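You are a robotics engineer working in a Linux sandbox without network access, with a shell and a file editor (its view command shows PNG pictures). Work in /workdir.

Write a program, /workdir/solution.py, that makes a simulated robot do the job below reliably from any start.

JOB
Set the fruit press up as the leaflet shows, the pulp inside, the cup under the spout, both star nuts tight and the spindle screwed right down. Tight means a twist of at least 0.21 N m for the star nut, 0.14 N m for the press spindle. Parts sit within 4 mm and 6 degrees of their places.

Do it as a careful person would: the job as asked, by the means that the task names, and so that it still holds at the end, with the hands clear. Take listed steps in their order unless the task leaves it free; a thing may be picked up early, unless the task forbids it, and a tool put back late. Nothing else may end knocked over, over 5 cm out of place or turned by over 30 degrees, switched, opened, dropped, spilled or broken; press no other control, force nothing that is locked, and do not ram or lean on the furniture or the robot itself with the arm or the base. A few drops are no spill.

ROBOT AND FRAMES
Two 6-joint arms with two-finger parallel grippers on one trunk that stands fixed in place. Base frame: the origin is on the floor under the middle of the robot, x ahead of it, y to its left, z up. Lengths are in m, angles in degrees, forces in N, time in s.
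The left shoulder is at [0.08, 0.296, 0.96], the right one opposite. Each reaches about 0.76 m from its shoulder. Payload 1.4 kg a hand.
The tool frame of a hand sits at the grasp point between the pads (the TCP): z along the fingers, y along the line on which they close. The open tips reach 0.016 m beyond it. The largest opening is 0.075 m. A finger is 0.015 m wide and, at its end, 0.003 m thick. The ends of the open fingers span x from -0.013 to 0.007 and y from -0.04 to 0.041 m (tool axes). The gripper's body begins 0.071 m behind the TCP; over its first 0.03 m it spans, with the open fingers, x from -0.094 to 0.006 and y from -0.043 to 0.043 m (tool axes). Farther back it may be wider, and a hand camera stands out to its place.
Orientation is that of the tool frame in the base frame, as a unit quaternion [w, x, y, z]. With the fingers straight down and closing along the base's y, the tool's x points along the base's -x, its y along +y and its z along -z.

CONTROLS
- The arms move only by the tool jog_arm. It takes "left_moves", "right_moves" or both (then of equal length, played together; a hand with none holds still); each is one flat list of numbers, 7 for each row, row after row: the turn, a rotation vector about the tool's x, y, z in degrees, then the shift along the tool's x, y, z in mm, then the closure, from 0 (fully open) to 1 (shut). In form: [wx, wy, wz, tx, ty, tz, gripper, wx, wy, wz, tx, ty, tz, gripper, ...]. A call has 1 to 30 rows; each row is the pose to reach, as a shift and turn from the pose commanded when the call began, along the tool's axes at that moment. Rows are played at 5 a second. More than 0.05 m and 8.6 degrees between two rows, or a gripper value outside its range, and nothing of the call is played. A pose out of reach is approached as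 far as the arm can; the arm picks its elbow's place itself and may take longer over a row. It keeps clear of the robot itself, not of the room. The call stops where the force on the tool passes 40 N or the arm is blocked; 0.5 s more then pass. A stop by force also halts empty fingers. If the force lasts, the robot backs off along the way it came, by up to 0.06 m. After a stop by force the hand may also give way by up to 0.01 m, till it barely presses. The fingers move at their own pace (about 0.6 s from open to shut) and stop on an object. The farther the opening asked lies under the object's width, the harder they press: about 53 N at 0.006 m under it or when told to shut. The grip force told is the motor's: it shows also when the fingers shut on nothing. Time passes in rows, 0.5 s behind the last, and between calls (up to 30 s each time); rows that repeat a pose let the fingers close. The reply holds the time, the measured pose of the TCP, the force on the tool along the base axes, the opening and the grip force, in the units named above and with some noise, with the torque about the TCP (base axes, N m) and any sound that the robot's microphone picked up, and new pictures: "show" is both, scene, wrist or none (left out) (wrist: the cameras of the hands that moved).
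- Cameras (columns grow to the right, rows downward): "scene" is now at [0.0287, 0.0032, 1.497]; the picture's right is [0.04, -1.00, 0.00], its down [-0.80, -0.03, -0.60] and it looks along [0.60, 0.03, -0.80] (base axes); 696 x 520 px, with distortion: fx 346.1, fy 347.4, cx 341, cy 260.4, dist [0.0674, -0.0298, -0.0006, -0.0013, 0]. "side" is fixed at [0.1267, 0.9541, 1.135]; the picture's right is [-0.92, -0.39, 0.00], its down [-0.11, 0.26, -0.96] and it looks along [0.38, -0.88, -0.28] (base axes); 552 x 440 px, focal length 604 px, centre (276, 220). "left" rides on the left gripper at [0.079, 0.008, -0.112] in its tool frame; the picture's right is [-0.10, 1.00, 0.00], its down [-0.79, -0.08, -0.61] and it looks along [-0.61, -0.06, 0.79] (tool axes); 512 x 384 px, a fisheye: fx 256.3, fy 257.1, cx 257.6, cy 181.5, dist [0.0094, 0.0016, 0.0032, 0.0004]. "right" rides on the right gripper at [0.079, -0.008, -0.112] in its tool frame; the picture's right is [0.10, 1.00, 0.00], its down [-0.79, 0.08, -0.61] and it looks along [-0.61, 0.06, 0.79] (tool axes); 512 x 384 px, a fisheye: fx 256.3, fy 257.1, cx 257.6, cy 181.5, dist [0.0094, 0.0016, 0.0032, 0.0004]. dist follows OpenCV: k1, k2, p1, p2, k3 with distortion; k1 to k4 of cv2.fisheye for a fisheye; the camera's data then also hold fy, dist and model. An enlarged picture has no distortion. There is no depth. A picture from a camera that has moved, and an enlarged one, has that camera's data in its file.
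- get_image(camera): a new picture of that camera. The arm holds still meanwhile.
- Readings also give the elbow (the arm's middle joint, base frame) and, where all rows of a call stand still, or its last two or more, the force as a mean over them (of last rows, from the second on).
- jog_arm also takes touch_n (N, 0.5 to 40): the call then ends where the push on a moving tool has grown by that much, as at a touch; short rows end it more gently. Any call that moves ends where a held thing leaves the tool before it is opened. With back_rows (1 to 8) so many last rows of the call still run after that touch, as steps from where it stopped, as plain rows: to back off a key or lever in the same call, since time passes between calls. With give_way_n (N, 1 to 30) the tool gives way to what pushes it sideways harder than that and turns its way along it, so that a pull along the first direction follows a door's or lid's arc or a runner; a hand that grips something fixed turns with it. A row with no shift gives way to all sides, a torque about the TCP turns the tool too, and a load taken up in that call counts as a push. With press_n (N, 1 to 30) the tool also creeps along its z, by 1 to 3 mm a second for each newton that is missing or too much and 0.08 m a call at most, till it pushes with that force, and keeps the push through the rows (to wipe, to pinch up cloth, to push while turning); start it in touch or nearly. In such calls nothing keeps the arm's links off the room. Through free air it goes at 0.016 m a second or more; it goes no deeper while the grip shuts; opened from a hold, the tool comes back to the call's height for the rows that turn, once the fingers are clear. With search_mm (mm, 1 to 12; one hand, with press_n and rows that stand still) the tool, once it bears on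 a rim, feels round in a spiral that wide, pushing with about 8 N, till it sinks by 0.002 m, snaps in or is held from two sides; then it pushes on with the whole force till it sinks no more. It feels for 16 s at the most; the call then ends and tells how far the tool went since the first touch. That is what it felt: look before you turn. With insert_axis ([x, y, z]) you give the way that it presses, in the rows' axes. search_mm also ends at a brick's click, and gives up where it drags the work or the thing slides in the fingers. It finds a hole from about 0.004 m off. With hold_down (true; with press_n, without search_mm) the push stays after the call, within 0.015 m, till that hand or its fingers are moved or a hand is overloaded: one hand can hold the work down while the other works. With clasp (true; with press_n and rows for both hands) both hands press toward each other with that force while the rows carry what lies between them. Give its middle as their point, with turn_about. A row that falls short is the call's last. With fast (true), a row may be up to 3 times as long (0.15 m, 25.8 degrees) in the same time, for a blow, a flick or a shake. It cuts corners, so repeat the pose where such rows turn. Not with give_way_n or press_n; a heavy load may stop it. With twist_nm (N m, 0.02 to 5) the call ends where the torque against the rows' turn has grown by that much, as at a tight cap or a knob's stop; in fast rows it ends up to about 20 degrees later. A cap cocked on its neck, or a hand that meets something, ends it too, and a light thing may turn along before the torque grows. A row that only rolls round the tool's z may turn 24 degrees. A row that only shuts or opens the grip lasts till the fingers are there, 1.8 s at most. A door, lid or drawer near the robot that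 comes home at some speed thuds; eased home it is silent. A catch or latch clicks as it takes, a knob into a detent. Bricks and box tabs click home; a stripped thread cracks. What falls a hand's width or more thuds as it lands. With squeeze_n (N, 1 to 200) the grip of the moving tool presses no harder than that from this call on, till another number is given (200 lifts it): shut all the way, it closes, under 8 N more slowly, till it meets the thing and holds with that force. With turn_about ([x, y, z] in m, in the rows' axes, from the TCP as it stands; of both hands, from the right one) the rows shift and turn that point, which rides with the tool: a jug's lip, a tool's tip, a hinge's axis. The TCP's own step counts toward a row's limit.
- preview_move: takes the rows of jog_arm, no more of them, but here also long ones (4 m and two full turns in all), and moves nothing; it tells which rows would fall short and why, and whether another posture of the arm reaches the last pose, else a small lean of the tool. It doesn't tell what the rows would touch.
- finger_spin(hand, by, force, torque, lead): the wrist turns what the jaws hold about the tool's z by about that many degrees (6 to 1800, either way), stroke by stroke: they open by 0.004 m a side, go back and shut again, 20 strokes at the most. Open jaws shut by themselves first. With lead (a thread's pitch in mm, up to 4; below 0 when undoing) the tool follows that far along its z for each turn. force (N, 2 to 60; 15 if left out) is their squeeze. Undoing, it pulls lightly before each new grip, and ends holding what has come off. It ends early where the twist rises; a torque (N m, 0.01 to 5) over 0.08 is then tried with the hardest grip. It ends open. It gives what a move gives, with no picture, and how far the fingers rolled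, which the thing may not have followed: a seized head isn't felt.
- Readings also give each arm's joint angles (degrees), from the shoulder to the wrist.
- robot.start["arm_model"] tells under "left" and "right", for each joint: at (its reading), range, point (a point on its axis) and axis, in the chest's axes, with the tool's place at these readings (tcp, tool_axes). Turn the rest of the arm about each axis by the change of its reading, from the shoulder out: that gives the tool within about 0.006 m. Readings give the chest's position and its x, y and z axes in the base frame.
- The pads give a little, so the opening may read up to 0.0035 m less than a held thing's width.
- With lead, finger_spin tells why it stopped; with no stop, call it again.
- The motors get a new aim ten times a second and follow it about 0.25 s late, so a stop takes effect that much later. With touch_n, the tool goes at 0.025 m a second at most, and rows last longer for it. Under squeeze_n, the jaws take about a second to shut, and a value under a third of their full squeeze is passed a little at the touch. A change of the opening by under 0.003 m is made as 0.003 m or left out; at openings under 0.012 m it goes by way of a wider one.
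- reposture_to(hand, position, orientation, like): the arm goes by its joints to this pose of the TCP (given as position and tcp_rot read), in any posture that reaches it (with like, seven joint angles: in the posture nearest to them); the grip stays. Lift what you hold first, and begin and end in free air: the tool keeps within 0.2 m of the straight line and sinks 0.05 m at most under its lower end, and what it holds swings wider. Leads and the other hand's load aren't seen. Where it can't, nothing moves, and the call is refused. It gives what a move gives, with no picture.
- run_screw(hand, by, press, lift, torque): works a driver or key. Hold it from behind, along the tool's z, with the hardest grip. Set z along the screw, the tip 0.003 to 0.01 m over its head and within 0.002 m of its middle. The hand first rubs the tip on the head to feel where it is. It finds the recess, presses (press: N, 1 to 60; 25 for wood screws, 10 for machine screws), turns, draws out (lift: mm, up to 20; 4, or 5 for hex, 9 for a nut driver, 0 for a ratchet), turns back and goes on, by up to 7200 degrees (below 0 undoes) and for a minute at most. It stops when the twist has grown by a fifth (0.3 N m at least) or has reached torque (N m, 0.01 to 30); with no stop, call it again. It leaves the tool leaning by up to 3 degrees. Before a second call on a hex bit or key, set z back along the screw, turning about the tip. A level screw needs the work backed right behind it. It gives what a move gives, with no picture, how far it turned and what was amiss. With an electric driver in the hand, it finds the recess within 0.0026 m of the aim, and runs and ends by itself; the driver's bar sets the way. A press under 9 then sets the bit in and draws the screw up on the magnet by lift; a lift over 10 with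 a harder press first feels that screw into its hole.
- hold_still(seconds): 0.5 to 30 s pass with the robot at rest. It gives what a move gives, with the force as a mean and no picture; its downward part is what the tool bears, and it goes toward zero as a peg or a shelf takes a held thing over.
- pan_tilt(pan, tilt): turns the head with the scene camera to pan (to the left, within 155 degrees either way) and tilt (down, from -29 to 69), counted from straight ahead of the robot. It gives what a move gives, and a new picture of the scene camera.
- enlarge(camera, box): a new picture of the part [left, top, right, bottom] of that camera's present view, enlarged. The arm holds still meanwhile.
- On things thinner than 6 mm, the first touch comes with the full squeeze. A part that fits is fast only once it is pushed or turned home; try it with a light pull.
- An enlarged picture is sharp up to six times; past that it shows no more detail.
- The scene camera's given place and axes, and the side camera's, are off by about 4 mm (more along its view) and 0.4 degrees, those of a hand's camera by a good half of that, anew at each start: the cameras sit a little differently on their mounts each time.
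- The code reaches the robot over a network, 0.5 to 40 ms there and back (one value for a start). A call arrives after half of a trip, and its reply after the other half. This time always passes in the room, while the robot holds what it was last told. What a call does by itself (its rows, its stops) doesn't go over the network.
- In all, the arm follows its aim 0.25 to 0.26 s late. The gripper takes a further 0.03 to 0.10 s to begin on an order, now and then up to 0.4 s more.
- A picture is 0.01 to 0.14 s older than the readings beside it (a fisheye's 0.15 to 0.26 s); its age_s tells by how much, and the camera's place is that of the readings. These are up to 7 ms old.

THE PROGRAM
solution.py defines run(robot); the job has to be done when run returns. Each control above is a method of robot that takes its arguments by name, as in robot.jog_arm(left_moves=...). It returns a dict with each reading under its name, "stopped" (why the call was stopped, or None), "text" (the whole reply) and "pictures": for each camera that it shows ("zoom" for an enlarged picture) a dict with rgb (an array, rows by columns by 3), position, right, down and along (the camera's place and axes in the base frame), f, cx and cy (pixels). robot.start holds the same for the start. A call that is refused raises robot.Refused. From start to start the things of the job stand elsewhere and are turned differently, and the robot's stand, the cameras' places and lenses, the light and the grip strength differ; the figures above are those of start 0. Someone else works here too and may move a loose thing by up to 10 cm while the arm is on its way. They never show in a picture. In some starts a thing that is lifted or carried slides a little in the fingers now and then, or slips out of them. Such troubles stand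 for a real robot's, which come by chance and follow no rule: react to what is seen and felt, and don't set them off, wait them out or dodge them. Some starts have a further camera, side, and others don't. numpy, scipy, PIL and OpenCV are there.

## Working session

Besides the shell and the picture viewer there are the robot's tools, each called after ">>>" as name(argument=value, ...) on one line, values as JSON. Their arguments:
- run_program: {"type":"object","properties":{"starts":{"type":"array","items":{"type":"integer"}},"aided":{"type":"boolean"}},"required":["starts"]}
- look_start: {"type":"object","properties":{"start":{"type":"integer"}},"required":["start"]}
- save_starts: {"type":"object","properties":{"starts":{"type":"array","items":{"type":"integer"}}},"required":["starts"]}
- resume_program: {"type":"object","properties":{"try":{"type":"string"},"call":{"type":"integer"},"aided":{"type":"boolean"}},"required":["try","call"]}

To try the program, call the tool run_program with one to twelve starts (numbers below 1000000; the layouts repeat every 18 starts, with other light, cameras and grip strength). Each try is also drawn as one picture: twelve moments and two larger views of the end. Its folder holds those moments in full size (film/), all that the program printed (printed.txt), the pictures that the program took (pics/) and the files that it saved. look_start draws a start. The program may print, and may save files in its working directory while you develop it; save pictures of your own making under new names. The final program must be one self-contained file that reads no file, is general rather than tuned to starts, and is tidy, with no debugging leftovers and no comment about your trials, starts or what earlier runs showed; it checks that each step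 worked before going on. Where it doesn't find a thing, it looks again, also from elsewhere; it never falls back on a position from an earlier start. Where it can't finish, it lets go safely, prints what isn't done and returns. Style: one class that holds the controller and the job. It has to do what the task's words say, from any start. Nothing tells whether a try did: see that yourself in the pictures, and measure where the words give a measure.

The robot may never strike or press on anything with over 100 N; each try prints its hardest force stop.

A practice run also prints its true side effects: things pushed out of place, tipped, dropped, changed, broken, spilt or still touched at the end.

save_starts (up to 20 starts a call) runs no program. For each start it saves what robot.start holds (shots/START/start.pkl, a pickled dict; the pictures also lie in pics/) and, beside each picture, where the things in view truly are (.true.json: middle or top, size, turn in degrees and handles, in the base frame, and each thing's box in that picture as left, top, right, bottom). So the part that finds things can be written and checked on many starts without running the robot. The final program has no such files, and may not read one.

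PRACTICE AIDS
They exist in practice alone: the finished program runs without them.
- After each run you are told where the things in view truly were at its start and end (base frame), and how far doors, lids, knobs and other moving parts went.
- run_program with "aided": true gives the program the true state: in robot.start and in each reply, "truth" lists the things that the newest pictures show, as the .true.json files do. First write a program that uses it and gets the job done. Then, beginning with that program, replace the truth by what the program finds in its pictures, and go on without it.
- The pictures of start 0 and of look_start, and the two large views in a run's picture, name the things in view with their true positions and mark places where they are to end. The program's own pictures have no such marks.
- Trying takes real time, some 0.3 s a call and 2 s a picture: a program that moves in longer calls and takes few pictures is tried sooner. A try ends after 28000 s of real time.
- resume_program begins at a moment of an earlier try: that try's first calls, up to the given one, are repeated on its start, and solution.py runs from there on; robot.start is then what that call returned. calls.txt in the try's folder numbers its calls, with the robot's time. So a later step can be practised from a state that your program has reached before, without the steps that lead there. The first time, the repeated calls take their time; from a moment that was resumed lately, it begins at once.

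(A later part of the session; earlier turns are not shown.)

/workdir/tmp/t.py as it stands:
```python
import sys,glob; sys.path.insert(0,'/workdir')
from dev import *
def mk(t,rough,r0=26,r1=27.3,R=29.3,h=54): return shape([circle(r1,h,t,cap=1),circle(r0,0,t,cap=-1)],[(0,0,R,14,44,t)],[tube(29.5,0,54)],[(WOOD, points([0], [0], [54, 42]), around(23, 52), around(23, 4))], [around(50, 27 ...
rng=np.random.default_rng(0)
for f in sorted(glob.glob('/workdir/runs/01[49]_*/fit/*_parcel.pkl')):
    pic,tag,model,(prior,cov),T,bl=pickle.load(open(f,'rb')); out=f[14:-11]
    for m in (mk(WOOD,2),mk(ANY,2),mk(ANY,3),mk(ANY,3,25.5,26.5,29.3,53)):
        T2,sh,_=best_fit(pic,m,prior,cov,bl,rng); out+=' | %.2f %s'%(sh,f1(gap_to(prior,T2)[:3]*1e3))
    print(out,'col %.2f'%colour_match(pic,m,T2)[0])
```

```bash
cd /workdir; cat dev.py; cat tmp/ghost.py; cat tmp/ed.py; cat tmp/fake.py; cat tmp/off.py
```

```text
import os
os.environ['OPENBLAS_NUM_THREADS']='1'
import sys,pickle,time,faulthandler,traceback; sys.path.insert(0,'/workdir')
import press
from press import *
cv2.setNumThreads(1)
np.set_printoptions(suppress=True,linewidth=200,precision=2)
D=np.degrees; RAD=np.radians; U1=spread(1,1)
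def watchdog(sec): faulthandler.dump_traceback_later(sec,exit=True,file=open('watchdog.txt','w'))
def slim(p): return {k:v for k,v in p.items() if not isinstance(k,tuple) and k!='colours'}
class Counting:
    def __init__(s,robot,n=0): s._r=robot; s.start=robot.start; s.Refused=robot.Refused; s.n=n
    def __getattr__(s,k):
        f=getattr(s._r,k)
        def g(**kw):
            s.n+=1; return f(**kw)
        return g
def f1(v): return ' '.join('%.1f'%x for x in np.ravel(v))
class Dev(FruitPress):
    """logs everything"""
    LOG=None; pics=[]
    def log(s,*a): print('[%d %.0fs]'%(s.robot.n,s.last['t']),*a,file=Dev.LOG)
    def picture(s,c,P=None):
        p=super().picture(c,P); p['n']=s.robot.n; return p
    def keep(s,pic,tag,model,T,prior,bl):
        E=seen_edges(pic,model,T,bl); pic.setdefault('marks',[]).append(pixels(pic,apply(T,E[:,:3])))
        im=pic['rgb'][:,:,::-1].copy()
        for U,c in zip(pic['marks'],[(255,255,0),(0,255,0),(255,0,255)]*5):
            for u in U-.5: cv2.circle(im,(int(u[0]*8),int(u[1]*8)),6,c,-1,cv2.LINE_AA,3)
        os.makedirs('fit',exist_ok=True); cv2.imwrite('fit/%04d.jpg'%pic.get('n',0),im)
        pickle.dump((slim(pic),tag,model,prior,T,bl),open('fit/%04d_%s.pkl'%(pic.get('n',0),tag),'wb'))
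    def sight_base(s,pic,*a,**k):
        e,_=s.apparent_base(pic,s.cal); f0=pic['frame']; b0=s.place['base']; ok=super().sight_base(pic,*a,**k)
        s.log('  base',pic['camera'],ok,'share %.2f'%s.share,'moved',f1(gap_to(e,f0@inv(pic['frame'])@s.place['base'])/U1),'| base',f1(gap_to(b0,s.place['base'])[[0,1,2,5]]/U1[[0,1,2,5]]))
        s.keep(pic,'base',s.model_of('base'),s.place['base'],e,s.blockers(pic,*s.parts_of('base'))); return ok
    def measure(s,pic,name,prior,cov,*a,**k):
        T,sh=super().measure(pic,name,prior,cov,*a,**k); s.log('  measure',name,'%.2f'%sh,f1(gap_to(prior,T)/U1))
        s.keep(pic,name,s.model_of(name),T,(prior,cov),s.blockers(pic,*s.parts_of(name))); return T,sh
    def glide(s,h,T,*a,**k):
        pt=s.held['grip'] if s.held else np.eye(4); d=gap_to(s.tool(h),T); ok=super().glide(h,T,*a,**k)
        if k.get('rest',3): s.log('  glide',f1(d[:3]*1e3),'err',f1(gap_to(T@pt,s.tool(h)@pt)/U1),'F',f1(s.last[h+'_force']),s.last['stopped'] or '')
        return ok
    def settle(s,h,goal,tol,point=np.eye(4),*a,**k):
        n=s.robot.n; e=gap_to(goal,s.tool(h)@point)/U1; ok=super().settle(h,goal,tol,point,*a,**k); s.robot.n>n and s.log('  settle',ok,s.robot.n-n,f1(e),'->',f1(gap_to(goal,s.tool(h)@point)/U1)); return ok
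    def close(s,h,sq):
        n=s.robot.n; g=super().close(h,sq); s.log('  close',s.robot.n-n,'gap %.1f'%g,s.last[h+'_grasp_force']); return g
    def note(s,r):
        if r.get('stopped') or 'ound' in r.get('text','').replace('round',''): s.log('  !!',r.get('stopped'),[l for l in r.get('text','').split('\n') if 'ound' in l][:2])
        return super().note(r)
    def save(s,tag):
        d={k:v for k,v in s.__dict__.items() if k!='robot'}; d['lens']={c:slim(p) for c,p in s.lens.items()}
        os.makedirs('ck',exist_ok=True); pickle.dump((d,s.robot.n),open(f'ck/{tag}.pkl','wb')); s.log('CHECKPOINT',tag,'cpu %.0f'%time.process_time())
def boot(robot,cls,ck=None,sec=3000):
    watchdog(sec); Dev.LOG=open('log.txt','w',buffering=1)
    if not ck: return cls(Counting(robot))
    d,n=pickle.load(open('/workdir/runs/'+ck,'rb')); j=cls.__new__(cls); j.__dict__.update(d); j.robot=Counting(robot,n); j.shapes.update(SHAPES); j.__dict__.update({k:v for k,v in dict(doubtful=set(),adrift=set()).items() if k not in d}); return j
def tilt_of(g): return round(math.degrees(math.atan2(np.hypot(*g['pose'][:2,2]),-g['pose'][2,2])))
def say(p): return f"{p['hand']} tilt {tilt_of(p['grip'])} w {p['grip']['width']} drop {p['drop']} via {p['approach'][0]} effort {p['effort']:.1f}"
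def _twist(s,h,name):
    M=FruitPress.twist(s,h,name)
    if getattr(s,'_tn',0)!=s.robot.n: s._tn=s.robot.n; s.log('  twist %.2f'%M,'yaw %.1f'%heading((inv(s.place[name])@s.tool(h))[:3,1]),'off',f1(apply(inv(s.place[name])@s.tool(h),PAD*MM)*1e3),'gap %.1f'%s.gap(h))
    return M
Dev.twist=_twist
def _ss(s,h,name):
    z=FruitPress.sight_screw(s,h,name); s.log('  screw seen',z,'counted %.1f'%(s.seated[name][2,3]/MM)); return z
Dev.sight_screw=_ss
def _sw(s,name):
    r=FruitPress.sweep(s,name); s.log('sweep',name,r[0],tilt_of(r[1]),r[2]); return r
Dev.sweep=_sw
def _wrap(fn,fmt):
    def w(s,*a,**k):
        r=getattr(FruitPress,fn)(s,*a,**k); s.log(fmt(s,r,*a,**k)); return r
    setattr(Dev,fn,w)
def slotno(t): return next((f'slot{i}' for i,x in enumerate(SLOTS) if x is t),'spot' if t.get('loose') else 'seat')
_wrap('choose',lambda s,r,name,t:f"CHOOSE {name} -> {slotno(r[1])} {say(r[0])} at {f1(s.place[name][:2,3]*1e3)}")
_wrap('sits',lambda s,r,h,name:f"SITS {name} {r}")
_wrap('inspect',lambda s,r,name,p,*a:f"inspect {name} {f1(p[:2]*1e3)} {r} "+(f1(s.place[name][:3,3]*1e3) if r else ''))
_wrap('fix_aim',lambda s,r,h:f'  fix_aim {s.adrift}')
def go_on(j,skip=0,last=99,only=None):
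    import itertools
    done=getattr(j,'done',0); k=0
    try:
        for name,step in j.steps():
            if name=='stave': k=3+sum(kind_of(n)=='stave' for n in j.seated)
            else: k={'survey':0,'strainer':1,'parcel':2,'hoop':13,'plate':14,'beam':15,'nut0':16,'nut1':17,'spindle':18,'cup':19}[name]
            if k<done and name!='stave' or only and name not in only: continue
            if k>last: break
            step(); j.done=k+1; j.save('%02d'%k)
        for h in HANDS: j.park(h)
        j.overview(); j.picture('scene',j.bounds('base',margin=.03)); j.log('END')
    except Exception as e:
        j.log('FAILED',traceback.format_exc()[-700:])
        try: j.picture('scene',j.bounds('base',margin=.1))
        except Exception: pass
import sys; sys.path.insert(0,'/workdir')
from dev import *
import dev
class Nothing:
    n=0; Refused=Exception
class Ghost(FruitPress):
    """perfect execution, no vision"""
    V=True
    def log(s,*a):
        if s.V: print(*a)
    def send(s,h,aims,path=(),**o):
        if len(path): s.q[h]=path[-1]-s.cal[ZERO[h]]+s.cal[LASH[h]]*s.lash_side[h]; s.cal[DRIFT[h]]=0; s.rows=getattr(s,'rows',0)+len(aims)
        s.last[h+'_finger_gap']=(s.opening[h] or s._w)*MM
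        return not o.get('twist_nm')
    def learn_lag(s,*a): pass
    def take(s,name,plan): s._w=plan['grip']['width']; return super().take(name,plan)
    def close(s,h,sq): s.opening[h]=0; s.last[h+'_finger_gap']=s._w*MM; return s._w
    def look_at(s,*a,**k): return True
    def look_in_hand(s,*a,**k): return True
    def sits(s,*a,**k): return True
    def sight_screw(s,*a,**k): return None
    def sweep(s,name):
        r=super().sweep(name); s._w=r[1]['width']; s._t=0; s.log('sweep',name,r[0],tilt_of(r[1]),r[2]); return r
    def twist(s,*a): s._t+=.15; return s._t
    def find(s,name):
        s.doubtful.discard(name)
        if name not in s.place: raise KeyError(name)
    def recover(s,*a): raise
    def choose(s,name,t):
        r=super().choose(name,t); s.log(f"CHOOSE {name} -> {dev.slotno(r[1])} {say(r[0])} at {f1(s.place[name][:2,3]*1e3)}"); return r
def load(ck,cls=Ghost):
    d,n=pickle.load(open('/workdir/runs/'+ck,'rb')); j=cls.__new__(cls); j.__dict__.update(d); j.robot=Nothing(); j.shapes.update(SHAPES); j.last=dict(j.last); return j
def nearest(j,h,q,opening,carried=None):
    out={}; place=dict(j.place)
    for n in place: out[n]=j.clearance(h,q,opening,[m for m in place if m!=n],carried)[0]*1e3
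    out['none']=j.clearance(h,q,opening,list(place),carried)[0]*1e3
    return {k:round(v,1) for k,v in sorted(out.items(),key=lambda x:x[1])[:3]}
def sub(path,a,b,count=1):
    path='/workdir/src/'+path if '/' not in path else path
    s=open(path).read(); assert a in s,(path,a); open(path,'w').write(s.replace(a,b,count))
def cut(path,a,b,new):
    path='/workdir/src/'+path if '/' not in path else path
    s=open(path).read(); i=s.index(a); k=s.index(b,i) if b else len(s); open(path,'w').write(s[:i]+new+s[k:])
from vis import *
class Fake:
    """replays survey pictures"""
    def __init__(s,k):
        s.start=pickle.load(open(f'/workdir/shots/{k}/start.pkl','rb')); s.k=k; s.base={a:b for a,b in s.start.items() if a!='pictures'}
    def jog_arm(s,**kw): return dict(s.base)
    def pan_tilt(s,**kw): return dict(s.base,pictures={'scene':cam.load(sorted(glob.glob(f'/workdir/survey/{s.k}/*scene.png'))[-1])})
    def enlarge(s,**kw): return dict(s.base,pictures={'zoom':cam.load(sorted(glob.glob(f'/workdir/survey/{s.k}/*zoom.png'))[0])})
class FJ(FruitPress):
    def tiles(s): return [s.locate_camera('scene',cam.load(f)) for f in sorted(glob.glob(f'/workdir/survey/{s.robot.k}/*zoom.png'))[1:]]+[s.lens['scene']]
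def surveyed(k):
    j=FJ(Fake(k)); j.survey(); return j
def show(j,p,sc=1.0):
    return draw(p,[(j.shape_of(n),T,(255,0,255) if n=='spindle' else (0,255,0)) for n,T in j.place.items() if n not in('leaflet','base')],sc)
from fake import *
from multiprocessing import Pool
cv2.setNumThreads(1)
FOUND=pickle.load(open('/workdir/tmp/found.pkl','rb'))
def world(k):
    j=FruitPress(Fake(k)); pl,j.shapes['leaflet'],j.ground,j.table=FOUND[k]; j.place=dict(pl); j.racked={f"stave{k}":k for k in range(10)}; j.calibrated=set(HANDS); return j
def tilt_of(g): return round(math.degrees(math.atan2(np.hypot(*g['pose'][:2,2]),-g['pose'][2,2])))
def say(P): return '--' if not P else f"{P[0]['hand'][0]}{tilt_of(P[0]['grip'])}{'e' if P[0]['grip']['width']==24 else ''}/{P[0]['drop']}:{P[0]['effort']:.1f}"
def sit(j,n,t): j.seated[n]=t['pose']; j.racked.pop(n,None); j.place[n]=j.place['base']@t['pose']
```

View /workdir/start0/pics/000_scene.png

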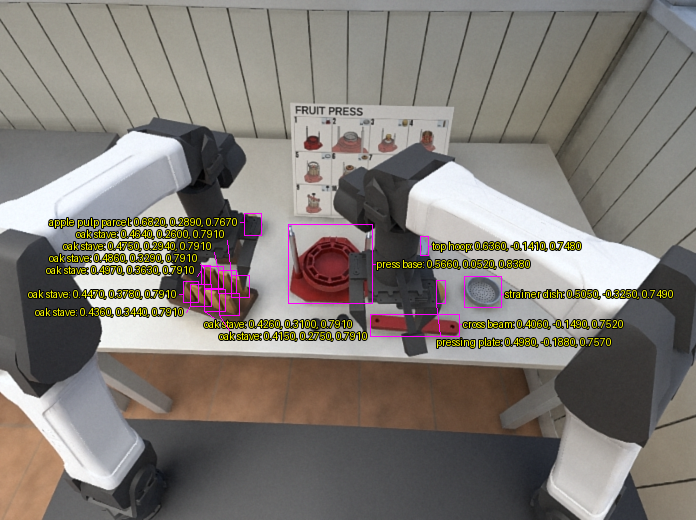

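```bash
cd /workdir; ls runs/022_start5 runs/022_start5/film; tail -30 runs/022_start5/log.txt; cat tmp/r1.py; cat tmp/t2.py; ls survey | head -30; ls tmp
```

```text
runs/022_start5:
calls.txt
ck
film
film.png
fit
log.txt
pics
printed.txt
solution.py
watchdog.txt

runs/022_start5/film:
00_0s.png
01_64s.png
02_134s.png
03_234s.png
04_369s.png
05_508s.png
06_715s.png
07_938s.png
08_1152s.png
09_1355s.png
10_1508s.png
11_1735s.png
[676 1693s]   twist 0.35 yaw -2.2 off 0.4 0.9 75.9 gap 52.4
[677 1694s]   twist 0.38 yaw -3.0 off 0.4 0.9 75.9 gap 52.4
[678 1696s]   twist 0.40 yaw -3.7 off 0.4 1.0 75.9 gap 52.4
[682 1703s]   glide -1.0 -2.5 23.5 err 1.4 1.4 2.4 0.0 0.0 0.1 F -1.2 1.0 -3.7 
[683 1703s]   base right True share 0.66 moved 0.0 0.2 0.1 0.0 0.0 -0.0 | base 0.0 0.1 0.0 -0.0
[683 1703s]   measure spindle 0.46 -0.1 -0.0 -2.6 -0.0 -0.2 0.0
[683 1703s]   screw seen 135.63677400084805 counted 138.2
[683 1703s] CHECKPOINT 18 cpu 153
[683 1703s] CHOOSE cup -> seat right tilt 24 w 50 drop 0 via (28, 0, 30) effort 0.7 at 531.9 -424.3
[686 1712s]   measure cup 0.52 2.2 -2.2 1.8 0.2 -0.0 0.0
[688 1715s]   glide 4.7 -0.6 -29.4 err -1.7 -1.3 -2.1 0.1 0.4 -0.2 F -2.7 0.7 2.1 
[689 1717s]   settle True 1 -1.7 -1.3 -2.1 0.1 0.4 -0.2 -> 1.1 0.1 0.2 0.6 -0.7 0.1
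[690 1718s]   close 1 gap 51.0 14.8
[695 1734s]   base scene True share 0.68 moved 0.2 -0.0 -0.1 -0.0 -0.0 -0.0 | base 0.0 0.0 -0.0 -0.0
[695 1734s] FAILED                         ~~~~~~~~^^^^^^^^^^^^^^^^^^^^^
  File "/workdir/press.py", line 1705, in fit
    if self.move(name, target):
       ~~~~~~~~~^^^^^^^^^^^^^^
  File "/workdir/press.py", line 1694, in move
    T = self.lower(stop)
  File "/workdir/press.py", line 1501, in lower
    self.go(h, self.joints_at(h, tool_at(plan["approach"][0])))
    ~~~~~~~^^^^^^^^^^^^^^^^^^^^^^^^^^^^^^^^^^^^^^^^^^^^^^^^^^^^
  File "/workdir/press.py", line 1150, in go
    if self.play(h, self.route(h, goal), rest):
                    ~~~~~~~~~~^^^^^^^^^
  File "/workdir/press.py", line 1139, in route
    raise RuntimeError("there is no clear way for the arm")
RuntimeError: there is no clear way for the arm

from ghost import *
class G(Ghost):
    def route(s,h,goal):
        try: return super().route(h,goal)
        except RuntimeError:
            st=s.joints(h); op=max(s.gap(h),s.opening[h]); print(' from',D(st),'to',D(goal)); print(nearest(s,h,st,op,s.carried(h)),nearest(s,h,goal,op,s.carried(h)))
            for q in s.joint_path(h,[st,goal])[::2]: print('   ',s.tools_at(h,q)[:3,3]*1e3,nearest(s,h,q,op,s.carried(h)))
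            raise
for ck,name,t in [('022_start11/ck/12.pkl','hoop',SEATS['hoop']),('022_start5/ck/18.pkl','cup',SEATS['cup']),('022_start1/ck/07.pkl','stave0',SLOTS[3])]:
    j=load(ck,G)
    try: j.move(name,t); print('ok')
    except RuntimeError as e: print(e)
from off import *
import t as tt
def two(k):
    j=world(k); out=f'{k}'
    for n in ('strainer','parcel'): sit(j,n,SEATS[n])
    for i in range(10): sit(j,f'stave{i}',SLOTS[i])
    for n,t in [(n,SEATS[n]) for n in ('hoop','plate','beam')]+[('nut0',STUDS[0]),('nut1',STUDS[1]),('spindle',SEATS['spindle']),('cup',SEATS['cup'])]:
        try:
            if n in j.place:
                plan,tg=j.choose(n,t); out+=f' {n}:'+say([plan])
                if tg is not t: j.place[n]=tg['pose']; out+='>'+say(j.plans(n,t))
        except RuntimeError: out+=f' {n}:XXX'
        sit(j,n,t)
        if kind_of(n) in THREADS:
            try: h,g,y=j.sweep(n); out+=f'({h[0]}{tilt_of(g)} {y[0]-y[2]:.0f})'
            except RuntimeError: out+='(XXX)'
            j.sink(n,0)
    return out
if __name__=='__main__':
    p=Pool(2)
    for o in p.imap(tt.one,[0,2,7,10,15,16]): print(o,flush=True)
    for o in p.imap(two,range(18)): print(o,flush=True)
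0
1
10
11
12
13
14
15
16
17
2
3
4
5
6
7
8
9
__pycache__
arm12.pkl
arm8.pkl
armfit.py
armmodel.py
basefit.pkl
basefit.py
bundle.py
cam.py
crop.py
cupfit.py
cupfit2.py
e1.py
e2.py
e3.py
ed.py
fake.py
fits.py
found.pkl
g0.png
g1.png
g2.png
ghost.py
kin.py
m.png
m2.png
meas.py
mont.py
nutfit.py
off.py
partfit.py
r1.py
runs
rz.py
spfit.py
stfit.py
strfit.py
t.py
t1.py
t2.py
t3.py
tmp
truth.py
vis.py
```

View /workdir/runs/022_start5/film.png

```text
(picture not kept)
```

```bash
cd /workdir; timeout 300 python tmp/r1.py 2>&1 | tail -70; cat tmp/t.py; ls runs/022_start5/pics | tail -5
```

```text
CHOOSE hoop -> seat right tilt 6 w 15.5 drop 0 via (0, 0, 30) effort 0.7 at 533.5 -354.5
 from [ -4.18  41.71  88.87  50.84   6.03 -93.71] to [ 24.03  23.57  89.66  66.72   6.44 -81.04]
{'base': np.float64(17.8), 'leaflet': np.float64(25.7), 'beam': np.float64(30.0)} {'base': np.float64(17.2), 'stave4': np.float64(17.5), 'stave9': np.float64(17.5)}
    [ 478.44 -348.26  810.91] {'base': np.float64(9.0), 'leaflet': np.float64(27.4), 'beam': np.float64(30.0)}
    [ 472.7  -304.26  837.07] {'base': np.float64(-11.5), 'stave7': np.float64(18.9), 'stave8': np.float64(18.9)}
    [ 453.71 -244.87  873.22] {'base': np.float64(-5.8), 'stave2': np.float64(-1.6), 'stave9': np.float64(-1.6)}
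    [ 424.88 -194.25  906.17] {'base': np.float64(-1.4), 'stave6': np.float64(2.5), 'stave3': np.float64(2.5)}
    [ 408.09 -173.04  921.13] {'base': np.float64(17.2), 'stave4': np.float64(17.5), 'stave9': np.float64(17.5)}
there is no clear way for the arm
CHOOSE cup -> seat right tilt 24 w 52 drop 0 via (28, 0, 30) effort 0.7 at 531.9 -424.3
ok
CHOOSE stave0 -> slot3 left tilt 18 w 9 drop 0 via (0, 28, 36) effort 1.0 at 304.6 299.1
ok
import sys,glob; sys.path.insert(0,'/workdir')
from dev import *
def mk(t,rough,r0=26,r1=27.3,R=29.3,h=54): return shape([circle(r1,h,t,cap=1),circle(r0,0,t,cap=-1)],[(0,0,R,14,44,t)],[tube(29.5,0,54)],[(WOOD, points([0], [0], [54, 42]), around(23, 52), around(23, 4))], [around(50, 27)],0,62,rough)
rng=np.random.default_rng(0)
for f in sorted(glob.glob('/workdir/runs/01[49]_*/fit/*_parcel.pkl')):
    pic,tag,model,(prior,cov),T,bl=pickle.load(open(f,'rb')); out=f[14:-11]
    for m in (mk(WOOD,2),mk(ANY,2),mk(ANY,3),mk(ANY,3,25.5,26.5,29.3,53)):
        T2,sh,_=best_fit(pic,m,prior,cov,bl,rng); out+=' | %.2f %s'%(sh,f1(gap_to(prior,T2)[:3]*1e3))
    print(out,'col %.2f'%colour_match(pic,m,T2)[0])
750_scene.png
751_zoom.json
751_zoom.png
752_zoom.json
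752_zoom.png
```

```bash
cd /workdir; for s in 1 2 3 5 6 8 9 11; do echo "== $s"; grep -B1 SITS runs/022_start$s/log.txt | grep -v '^--' | paste - - | awk '{printf "%s:%s(%s,%s,%s)%s ", $4,$5,$6,$7,$8,($NF=="True"?"":"!!")}'; echo; cat runs/022_start$s/printed.txt | head -8; done
```

```text
== 1
strainer:0.90(0.1,-0.8,-0.8) parcel:0.93(-0.8,0.5,-0.1) stave4:0.66(0.2,0.3,0.6) stave3:0.71(0.1,0.1,0.2) stave2:0.62(0.1,0.2,0.4) stave9:0.81(-0.1,0.8,0.1) stave1:0.62(0.2,-0.8,-0.6) 
there is no clear way for the arm
== 2

the strainer is not where it was
the strainer is not to be found
the strainer is not to be found
== 3
strainer:0.92(-1.0,1.0,-1.7) parcel:0.98(0.2,1.3,0.8) stave5:0.89(-0.2,-0.1,0.2) stave7:0.88(-0.2,-0.3,1.2) stave6:0.94(0.2,-0.0,-1.3) stave0:0.83(0.6,-0.4,0.2) stave8:0.90(-0.1,0.2,-1.2) stave9:0.81(-0.2,-0.2,-0.7) stave1:0.89(-0.3,-0.7,0.3) stave4:0.80(-0.5,0.2,1.8) stave2:0.91(-0.9,-0.7,-0.3) stave3:0.65(-0.1,0.0,-0.6) hoop:0.74(0.9,-0.2,-0.1) plate:0.85(-1.7,-0.5,0.4) beam:0.93(-0.4,-0.5,-0.1) nut0:0.63(0.6,0.6,0.2) nut1:0.56(0.2,-0.3,0.1) spindle:0.85(-1.2,-0.0,3.8)!! 
== 5
strainer:0.99(-0.7,-0.2,-0.6) parcel:0.91(-0.5,1.3,-0.7) stave9:0.88(-0.3,-0.1,0.1) stave8:0.72(-0.1,-0.2,-0.5) stave7:0.80(0.5,-0.7,-1.5) stave6:0.92(0.2,-0.6,-0.2) stave5:0.65(-0.5,0.4,-0.2) stave0:0.77(0.1,-0.3,0.5) stave1:0.82(0.1,0.3,-0.0) stave2:0.86(-0.1,0.4,-0.3) stave4:0.76(0.2,0.0,0.3) stave3:0.56(-0.9,1.0,-1.2) hoop:0.81(0.3,-0.2,-0.2) plate:0.74(-1.9,0.6,0.8) beam:0.90(0.2,-0.6,-0.5) nut0:0.61(0.8,0.9,-0.8) nut1:0.66(0.2,0.5,0.3) spindle:0.67(0.1,-0.1,3.5) 
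the plate is not where it was
the spindle is not where it was
there is no clear way for the arm
== 6
strainer:0.77(0.1,-0.3,-0.8) parcel:0.98(-1.2,0.6,-0.2) stave4:0.84(-0.4,0.4,-0.5) stave9:0.74(-0.2,0.3,0.0) stave0:0.85(-0.2,0.1,0.1) stave1:0.78(-0.0,-0.6,-0.4) stave3:0.89(-0.0,0.2,0.2) stave8:0.74(-0.0,0.5,-0.8) stave5:0.91(-0.2,-0.4,0.1) stave2:0.69(-0.2,-0.3,0.0) stave6:0.68(-0.6,-1.1,0.9) stave7:0.65(0.9,-0.4,-0.4) hoop:0.75(1.0,0.2,0.0) plate:0.76(-0.7,-0.4,0.6) beam:0.86(0.3,-0.0,-0.4) nut0:0.56(-0.1,0.4,0.2) nut1:0.66(1.0,-1.5,-0.5) spindle:0.57(-0.6,0.1,3.2) 
the spindle is not where it was
the spindle is not where it was
the cup is not where it was
the cup is not where it was
there is no clear way for the arm
== 8
strainer:0.90(-1.3,0.3,-1.3) parcel:1.00(-0.5,-0.6,0.7) stave5:0.76(0.7,-0.4,-1.3) stave4:0.46(0.5,-0.5,-0.6) stave9:0.95(0.2,1.7,0.0) stave3:0.98(-0.0,1.3,-2.3) stave0:0.68(0.3,0.2,0.0) stave1:0.60(-0.0,0.7,-0.5) stave6:0.70(0.2,-0.5,0.2) stave2:0.59(-0.3,0.5,0.7) stave7:0.37(0.6,-0.1,-0.3)!! stave8:0.70(0.0,0.1,-0.5) hoop:0.79(-0.2,0.3,-0.9) plate:0.76(-1.2,-0.2,1.3) beam:0.75(-0.4,0.5,-0.3) nut0:0.59(1.2,0.6,-0.1) nut1:0.12(0.7,0.4,1.0)!! 
== 9
strainer:0.90(-1.4,0.5,-1.1) parcel:0.98(-1.7,0.4,0.6) stave5:0.82(0.6,-0.2,-0.9) stave9:0.93(0.4,-0.4,-0.5) stave4:0.15(0.1,0.3,-0.3)!! stave3:0.83(-0.0,0.3,-0.6) stave0:0.80(0.1,0.2,0.3) stave1:0.75(0.1,0.2,0.5) stave6:0.81(-0.1,-0.2,0.0) stave8:0.86(-0.0,-0.2,1.4) stave2:0.72(-0.3,-0.4,1.7) stave7:0.69(0.2,0.0,-0.8) hoop:0.83(-0.0,-0.2,-0.3) plate:0.81(-0.9,-0.8,0.9) beam:0.82(-0.6,0.5,-0.5) nut0:0.68(1.7,2.0,-0.3) nut1:0.63(0.8,-1.1,0.2) 
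the spindle is not where it was
a straight move is out of reach
no grip takes the spindle to its place
no grip takes the spindle to its place
== 11
strainer:0.89(1.0,0.4,-0.8) parcel:0.98(-0.9,0.3,-0.1) stave4:0.05(0.9,0.1,3.4)!! stave3:0.85(-0.1,-0.0,-0.6) stave2:0.88(0.0,0.1,-1.8) stave1:0.90(0.0,0.4,-0.9) stave9:0.79(0.0,-0.2,-0.4) stave8:0.75(0.1,-0.9,0.1) stave7:0.60(0.2,0.2,-0.4) stave0:0.77(0.0,0.7,2.3) stave6:0.74(-0.7,-0.5,1.8) stave5:0.65(-0.2,0.8,2.7) 
the strainer slipped out of the fingers
there is no clear way for the arm
```

```bash
cd /workdir; grep -n -B8 -A8 '!!' runs/022_start*/log.txt | grep -v twist | grep -i -B8 -A6 'left the\|slip\|thud' | cut -c1-190 | head -90
```

```text
runs/022_start11/log.txt-11-[29 79s]   base right True share 0.84 moved 0.5 1.7 0.8 0.2 -0.0 -0.0 | base -0.3 -0.1 -0.4 -0.0
runs/022_start11/log.txt-12-[31 84s]   base right True share 0.79 moved 0.4 -0.5 -0.1 -0.0 -0.0 -0.0 | base -0.0 0.1 -0.2 -0.0
runs/022_start11/log.txt-13-[33 88s]   base right True share 0.87 moved 2.8 -0.7 0.4 -0.0 -0.1 -0.0 | base -0.0 0.4 1.5 -0.0
runs/022_start11/log.txt-14-[33 88s] CHECKPOINT 00 cpu 11
runs/022_start11/log.txt-15-[33 88s] CHOOSE strainer -> seat right tilt 0 w 7.5 drop 10 via (0, 0, 35) effort 4.0 at 447.5 -504.1
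runs/022_start11/log.txt-16-[36 128s]   measure strainer 0.91 2.2 -3.3 0.4 -0.1 0.0 0.0
runs/022_start11/log.txt-17-[38 131s]   glide -1.0 -0.6 -33.5 err 0.0 0.2 0.3 0.0 -0.1 0.0 F 0.8 1.0 3.4 
runs/022_start11/log.txt-18-[39 132s]   close 1 gap 7.0 41.8
runs/022_start11/log.txt:19:[41 134s]   !! stopped in row 6 (right hand): the held thing left the tool; the commanded pose is now the measured one []
runs/022_start11/log.txt-20-[42 137s]   fix_aim set()
runs/022_start11/log.txt-21-[47 144s]   base scene True share 0.87 moved 0.0 0.0 -0.0 -0.0 -0.0 0.1 | base -0.1 0.1 -0.0 0.1
runs/022_start11/log.txt-22-[53 150s] inspect strainer 428.0 -478.6 True 429.5 -476.5 739.2
runs/022_start11/log.txt-23-[53 150s] CHOOSE strainer -> seat right tilt 0 w 7.5 drop 10 via (0, 0, 35) effort 3.9 at 429.5 -476.5
runs/022_start11/log.txt-24-[55 183s]   measure strainer 0.92 1.9 -2.7 0.0 -0.1 0.1 0.0
runs/022_start11/log.txt-25-[57 186s]   glide 0.7 -0.9 -32.1 err -0.5 0.2 0.0 0.2 0.1 0.1 F 0.1 0.0 2.1 
```

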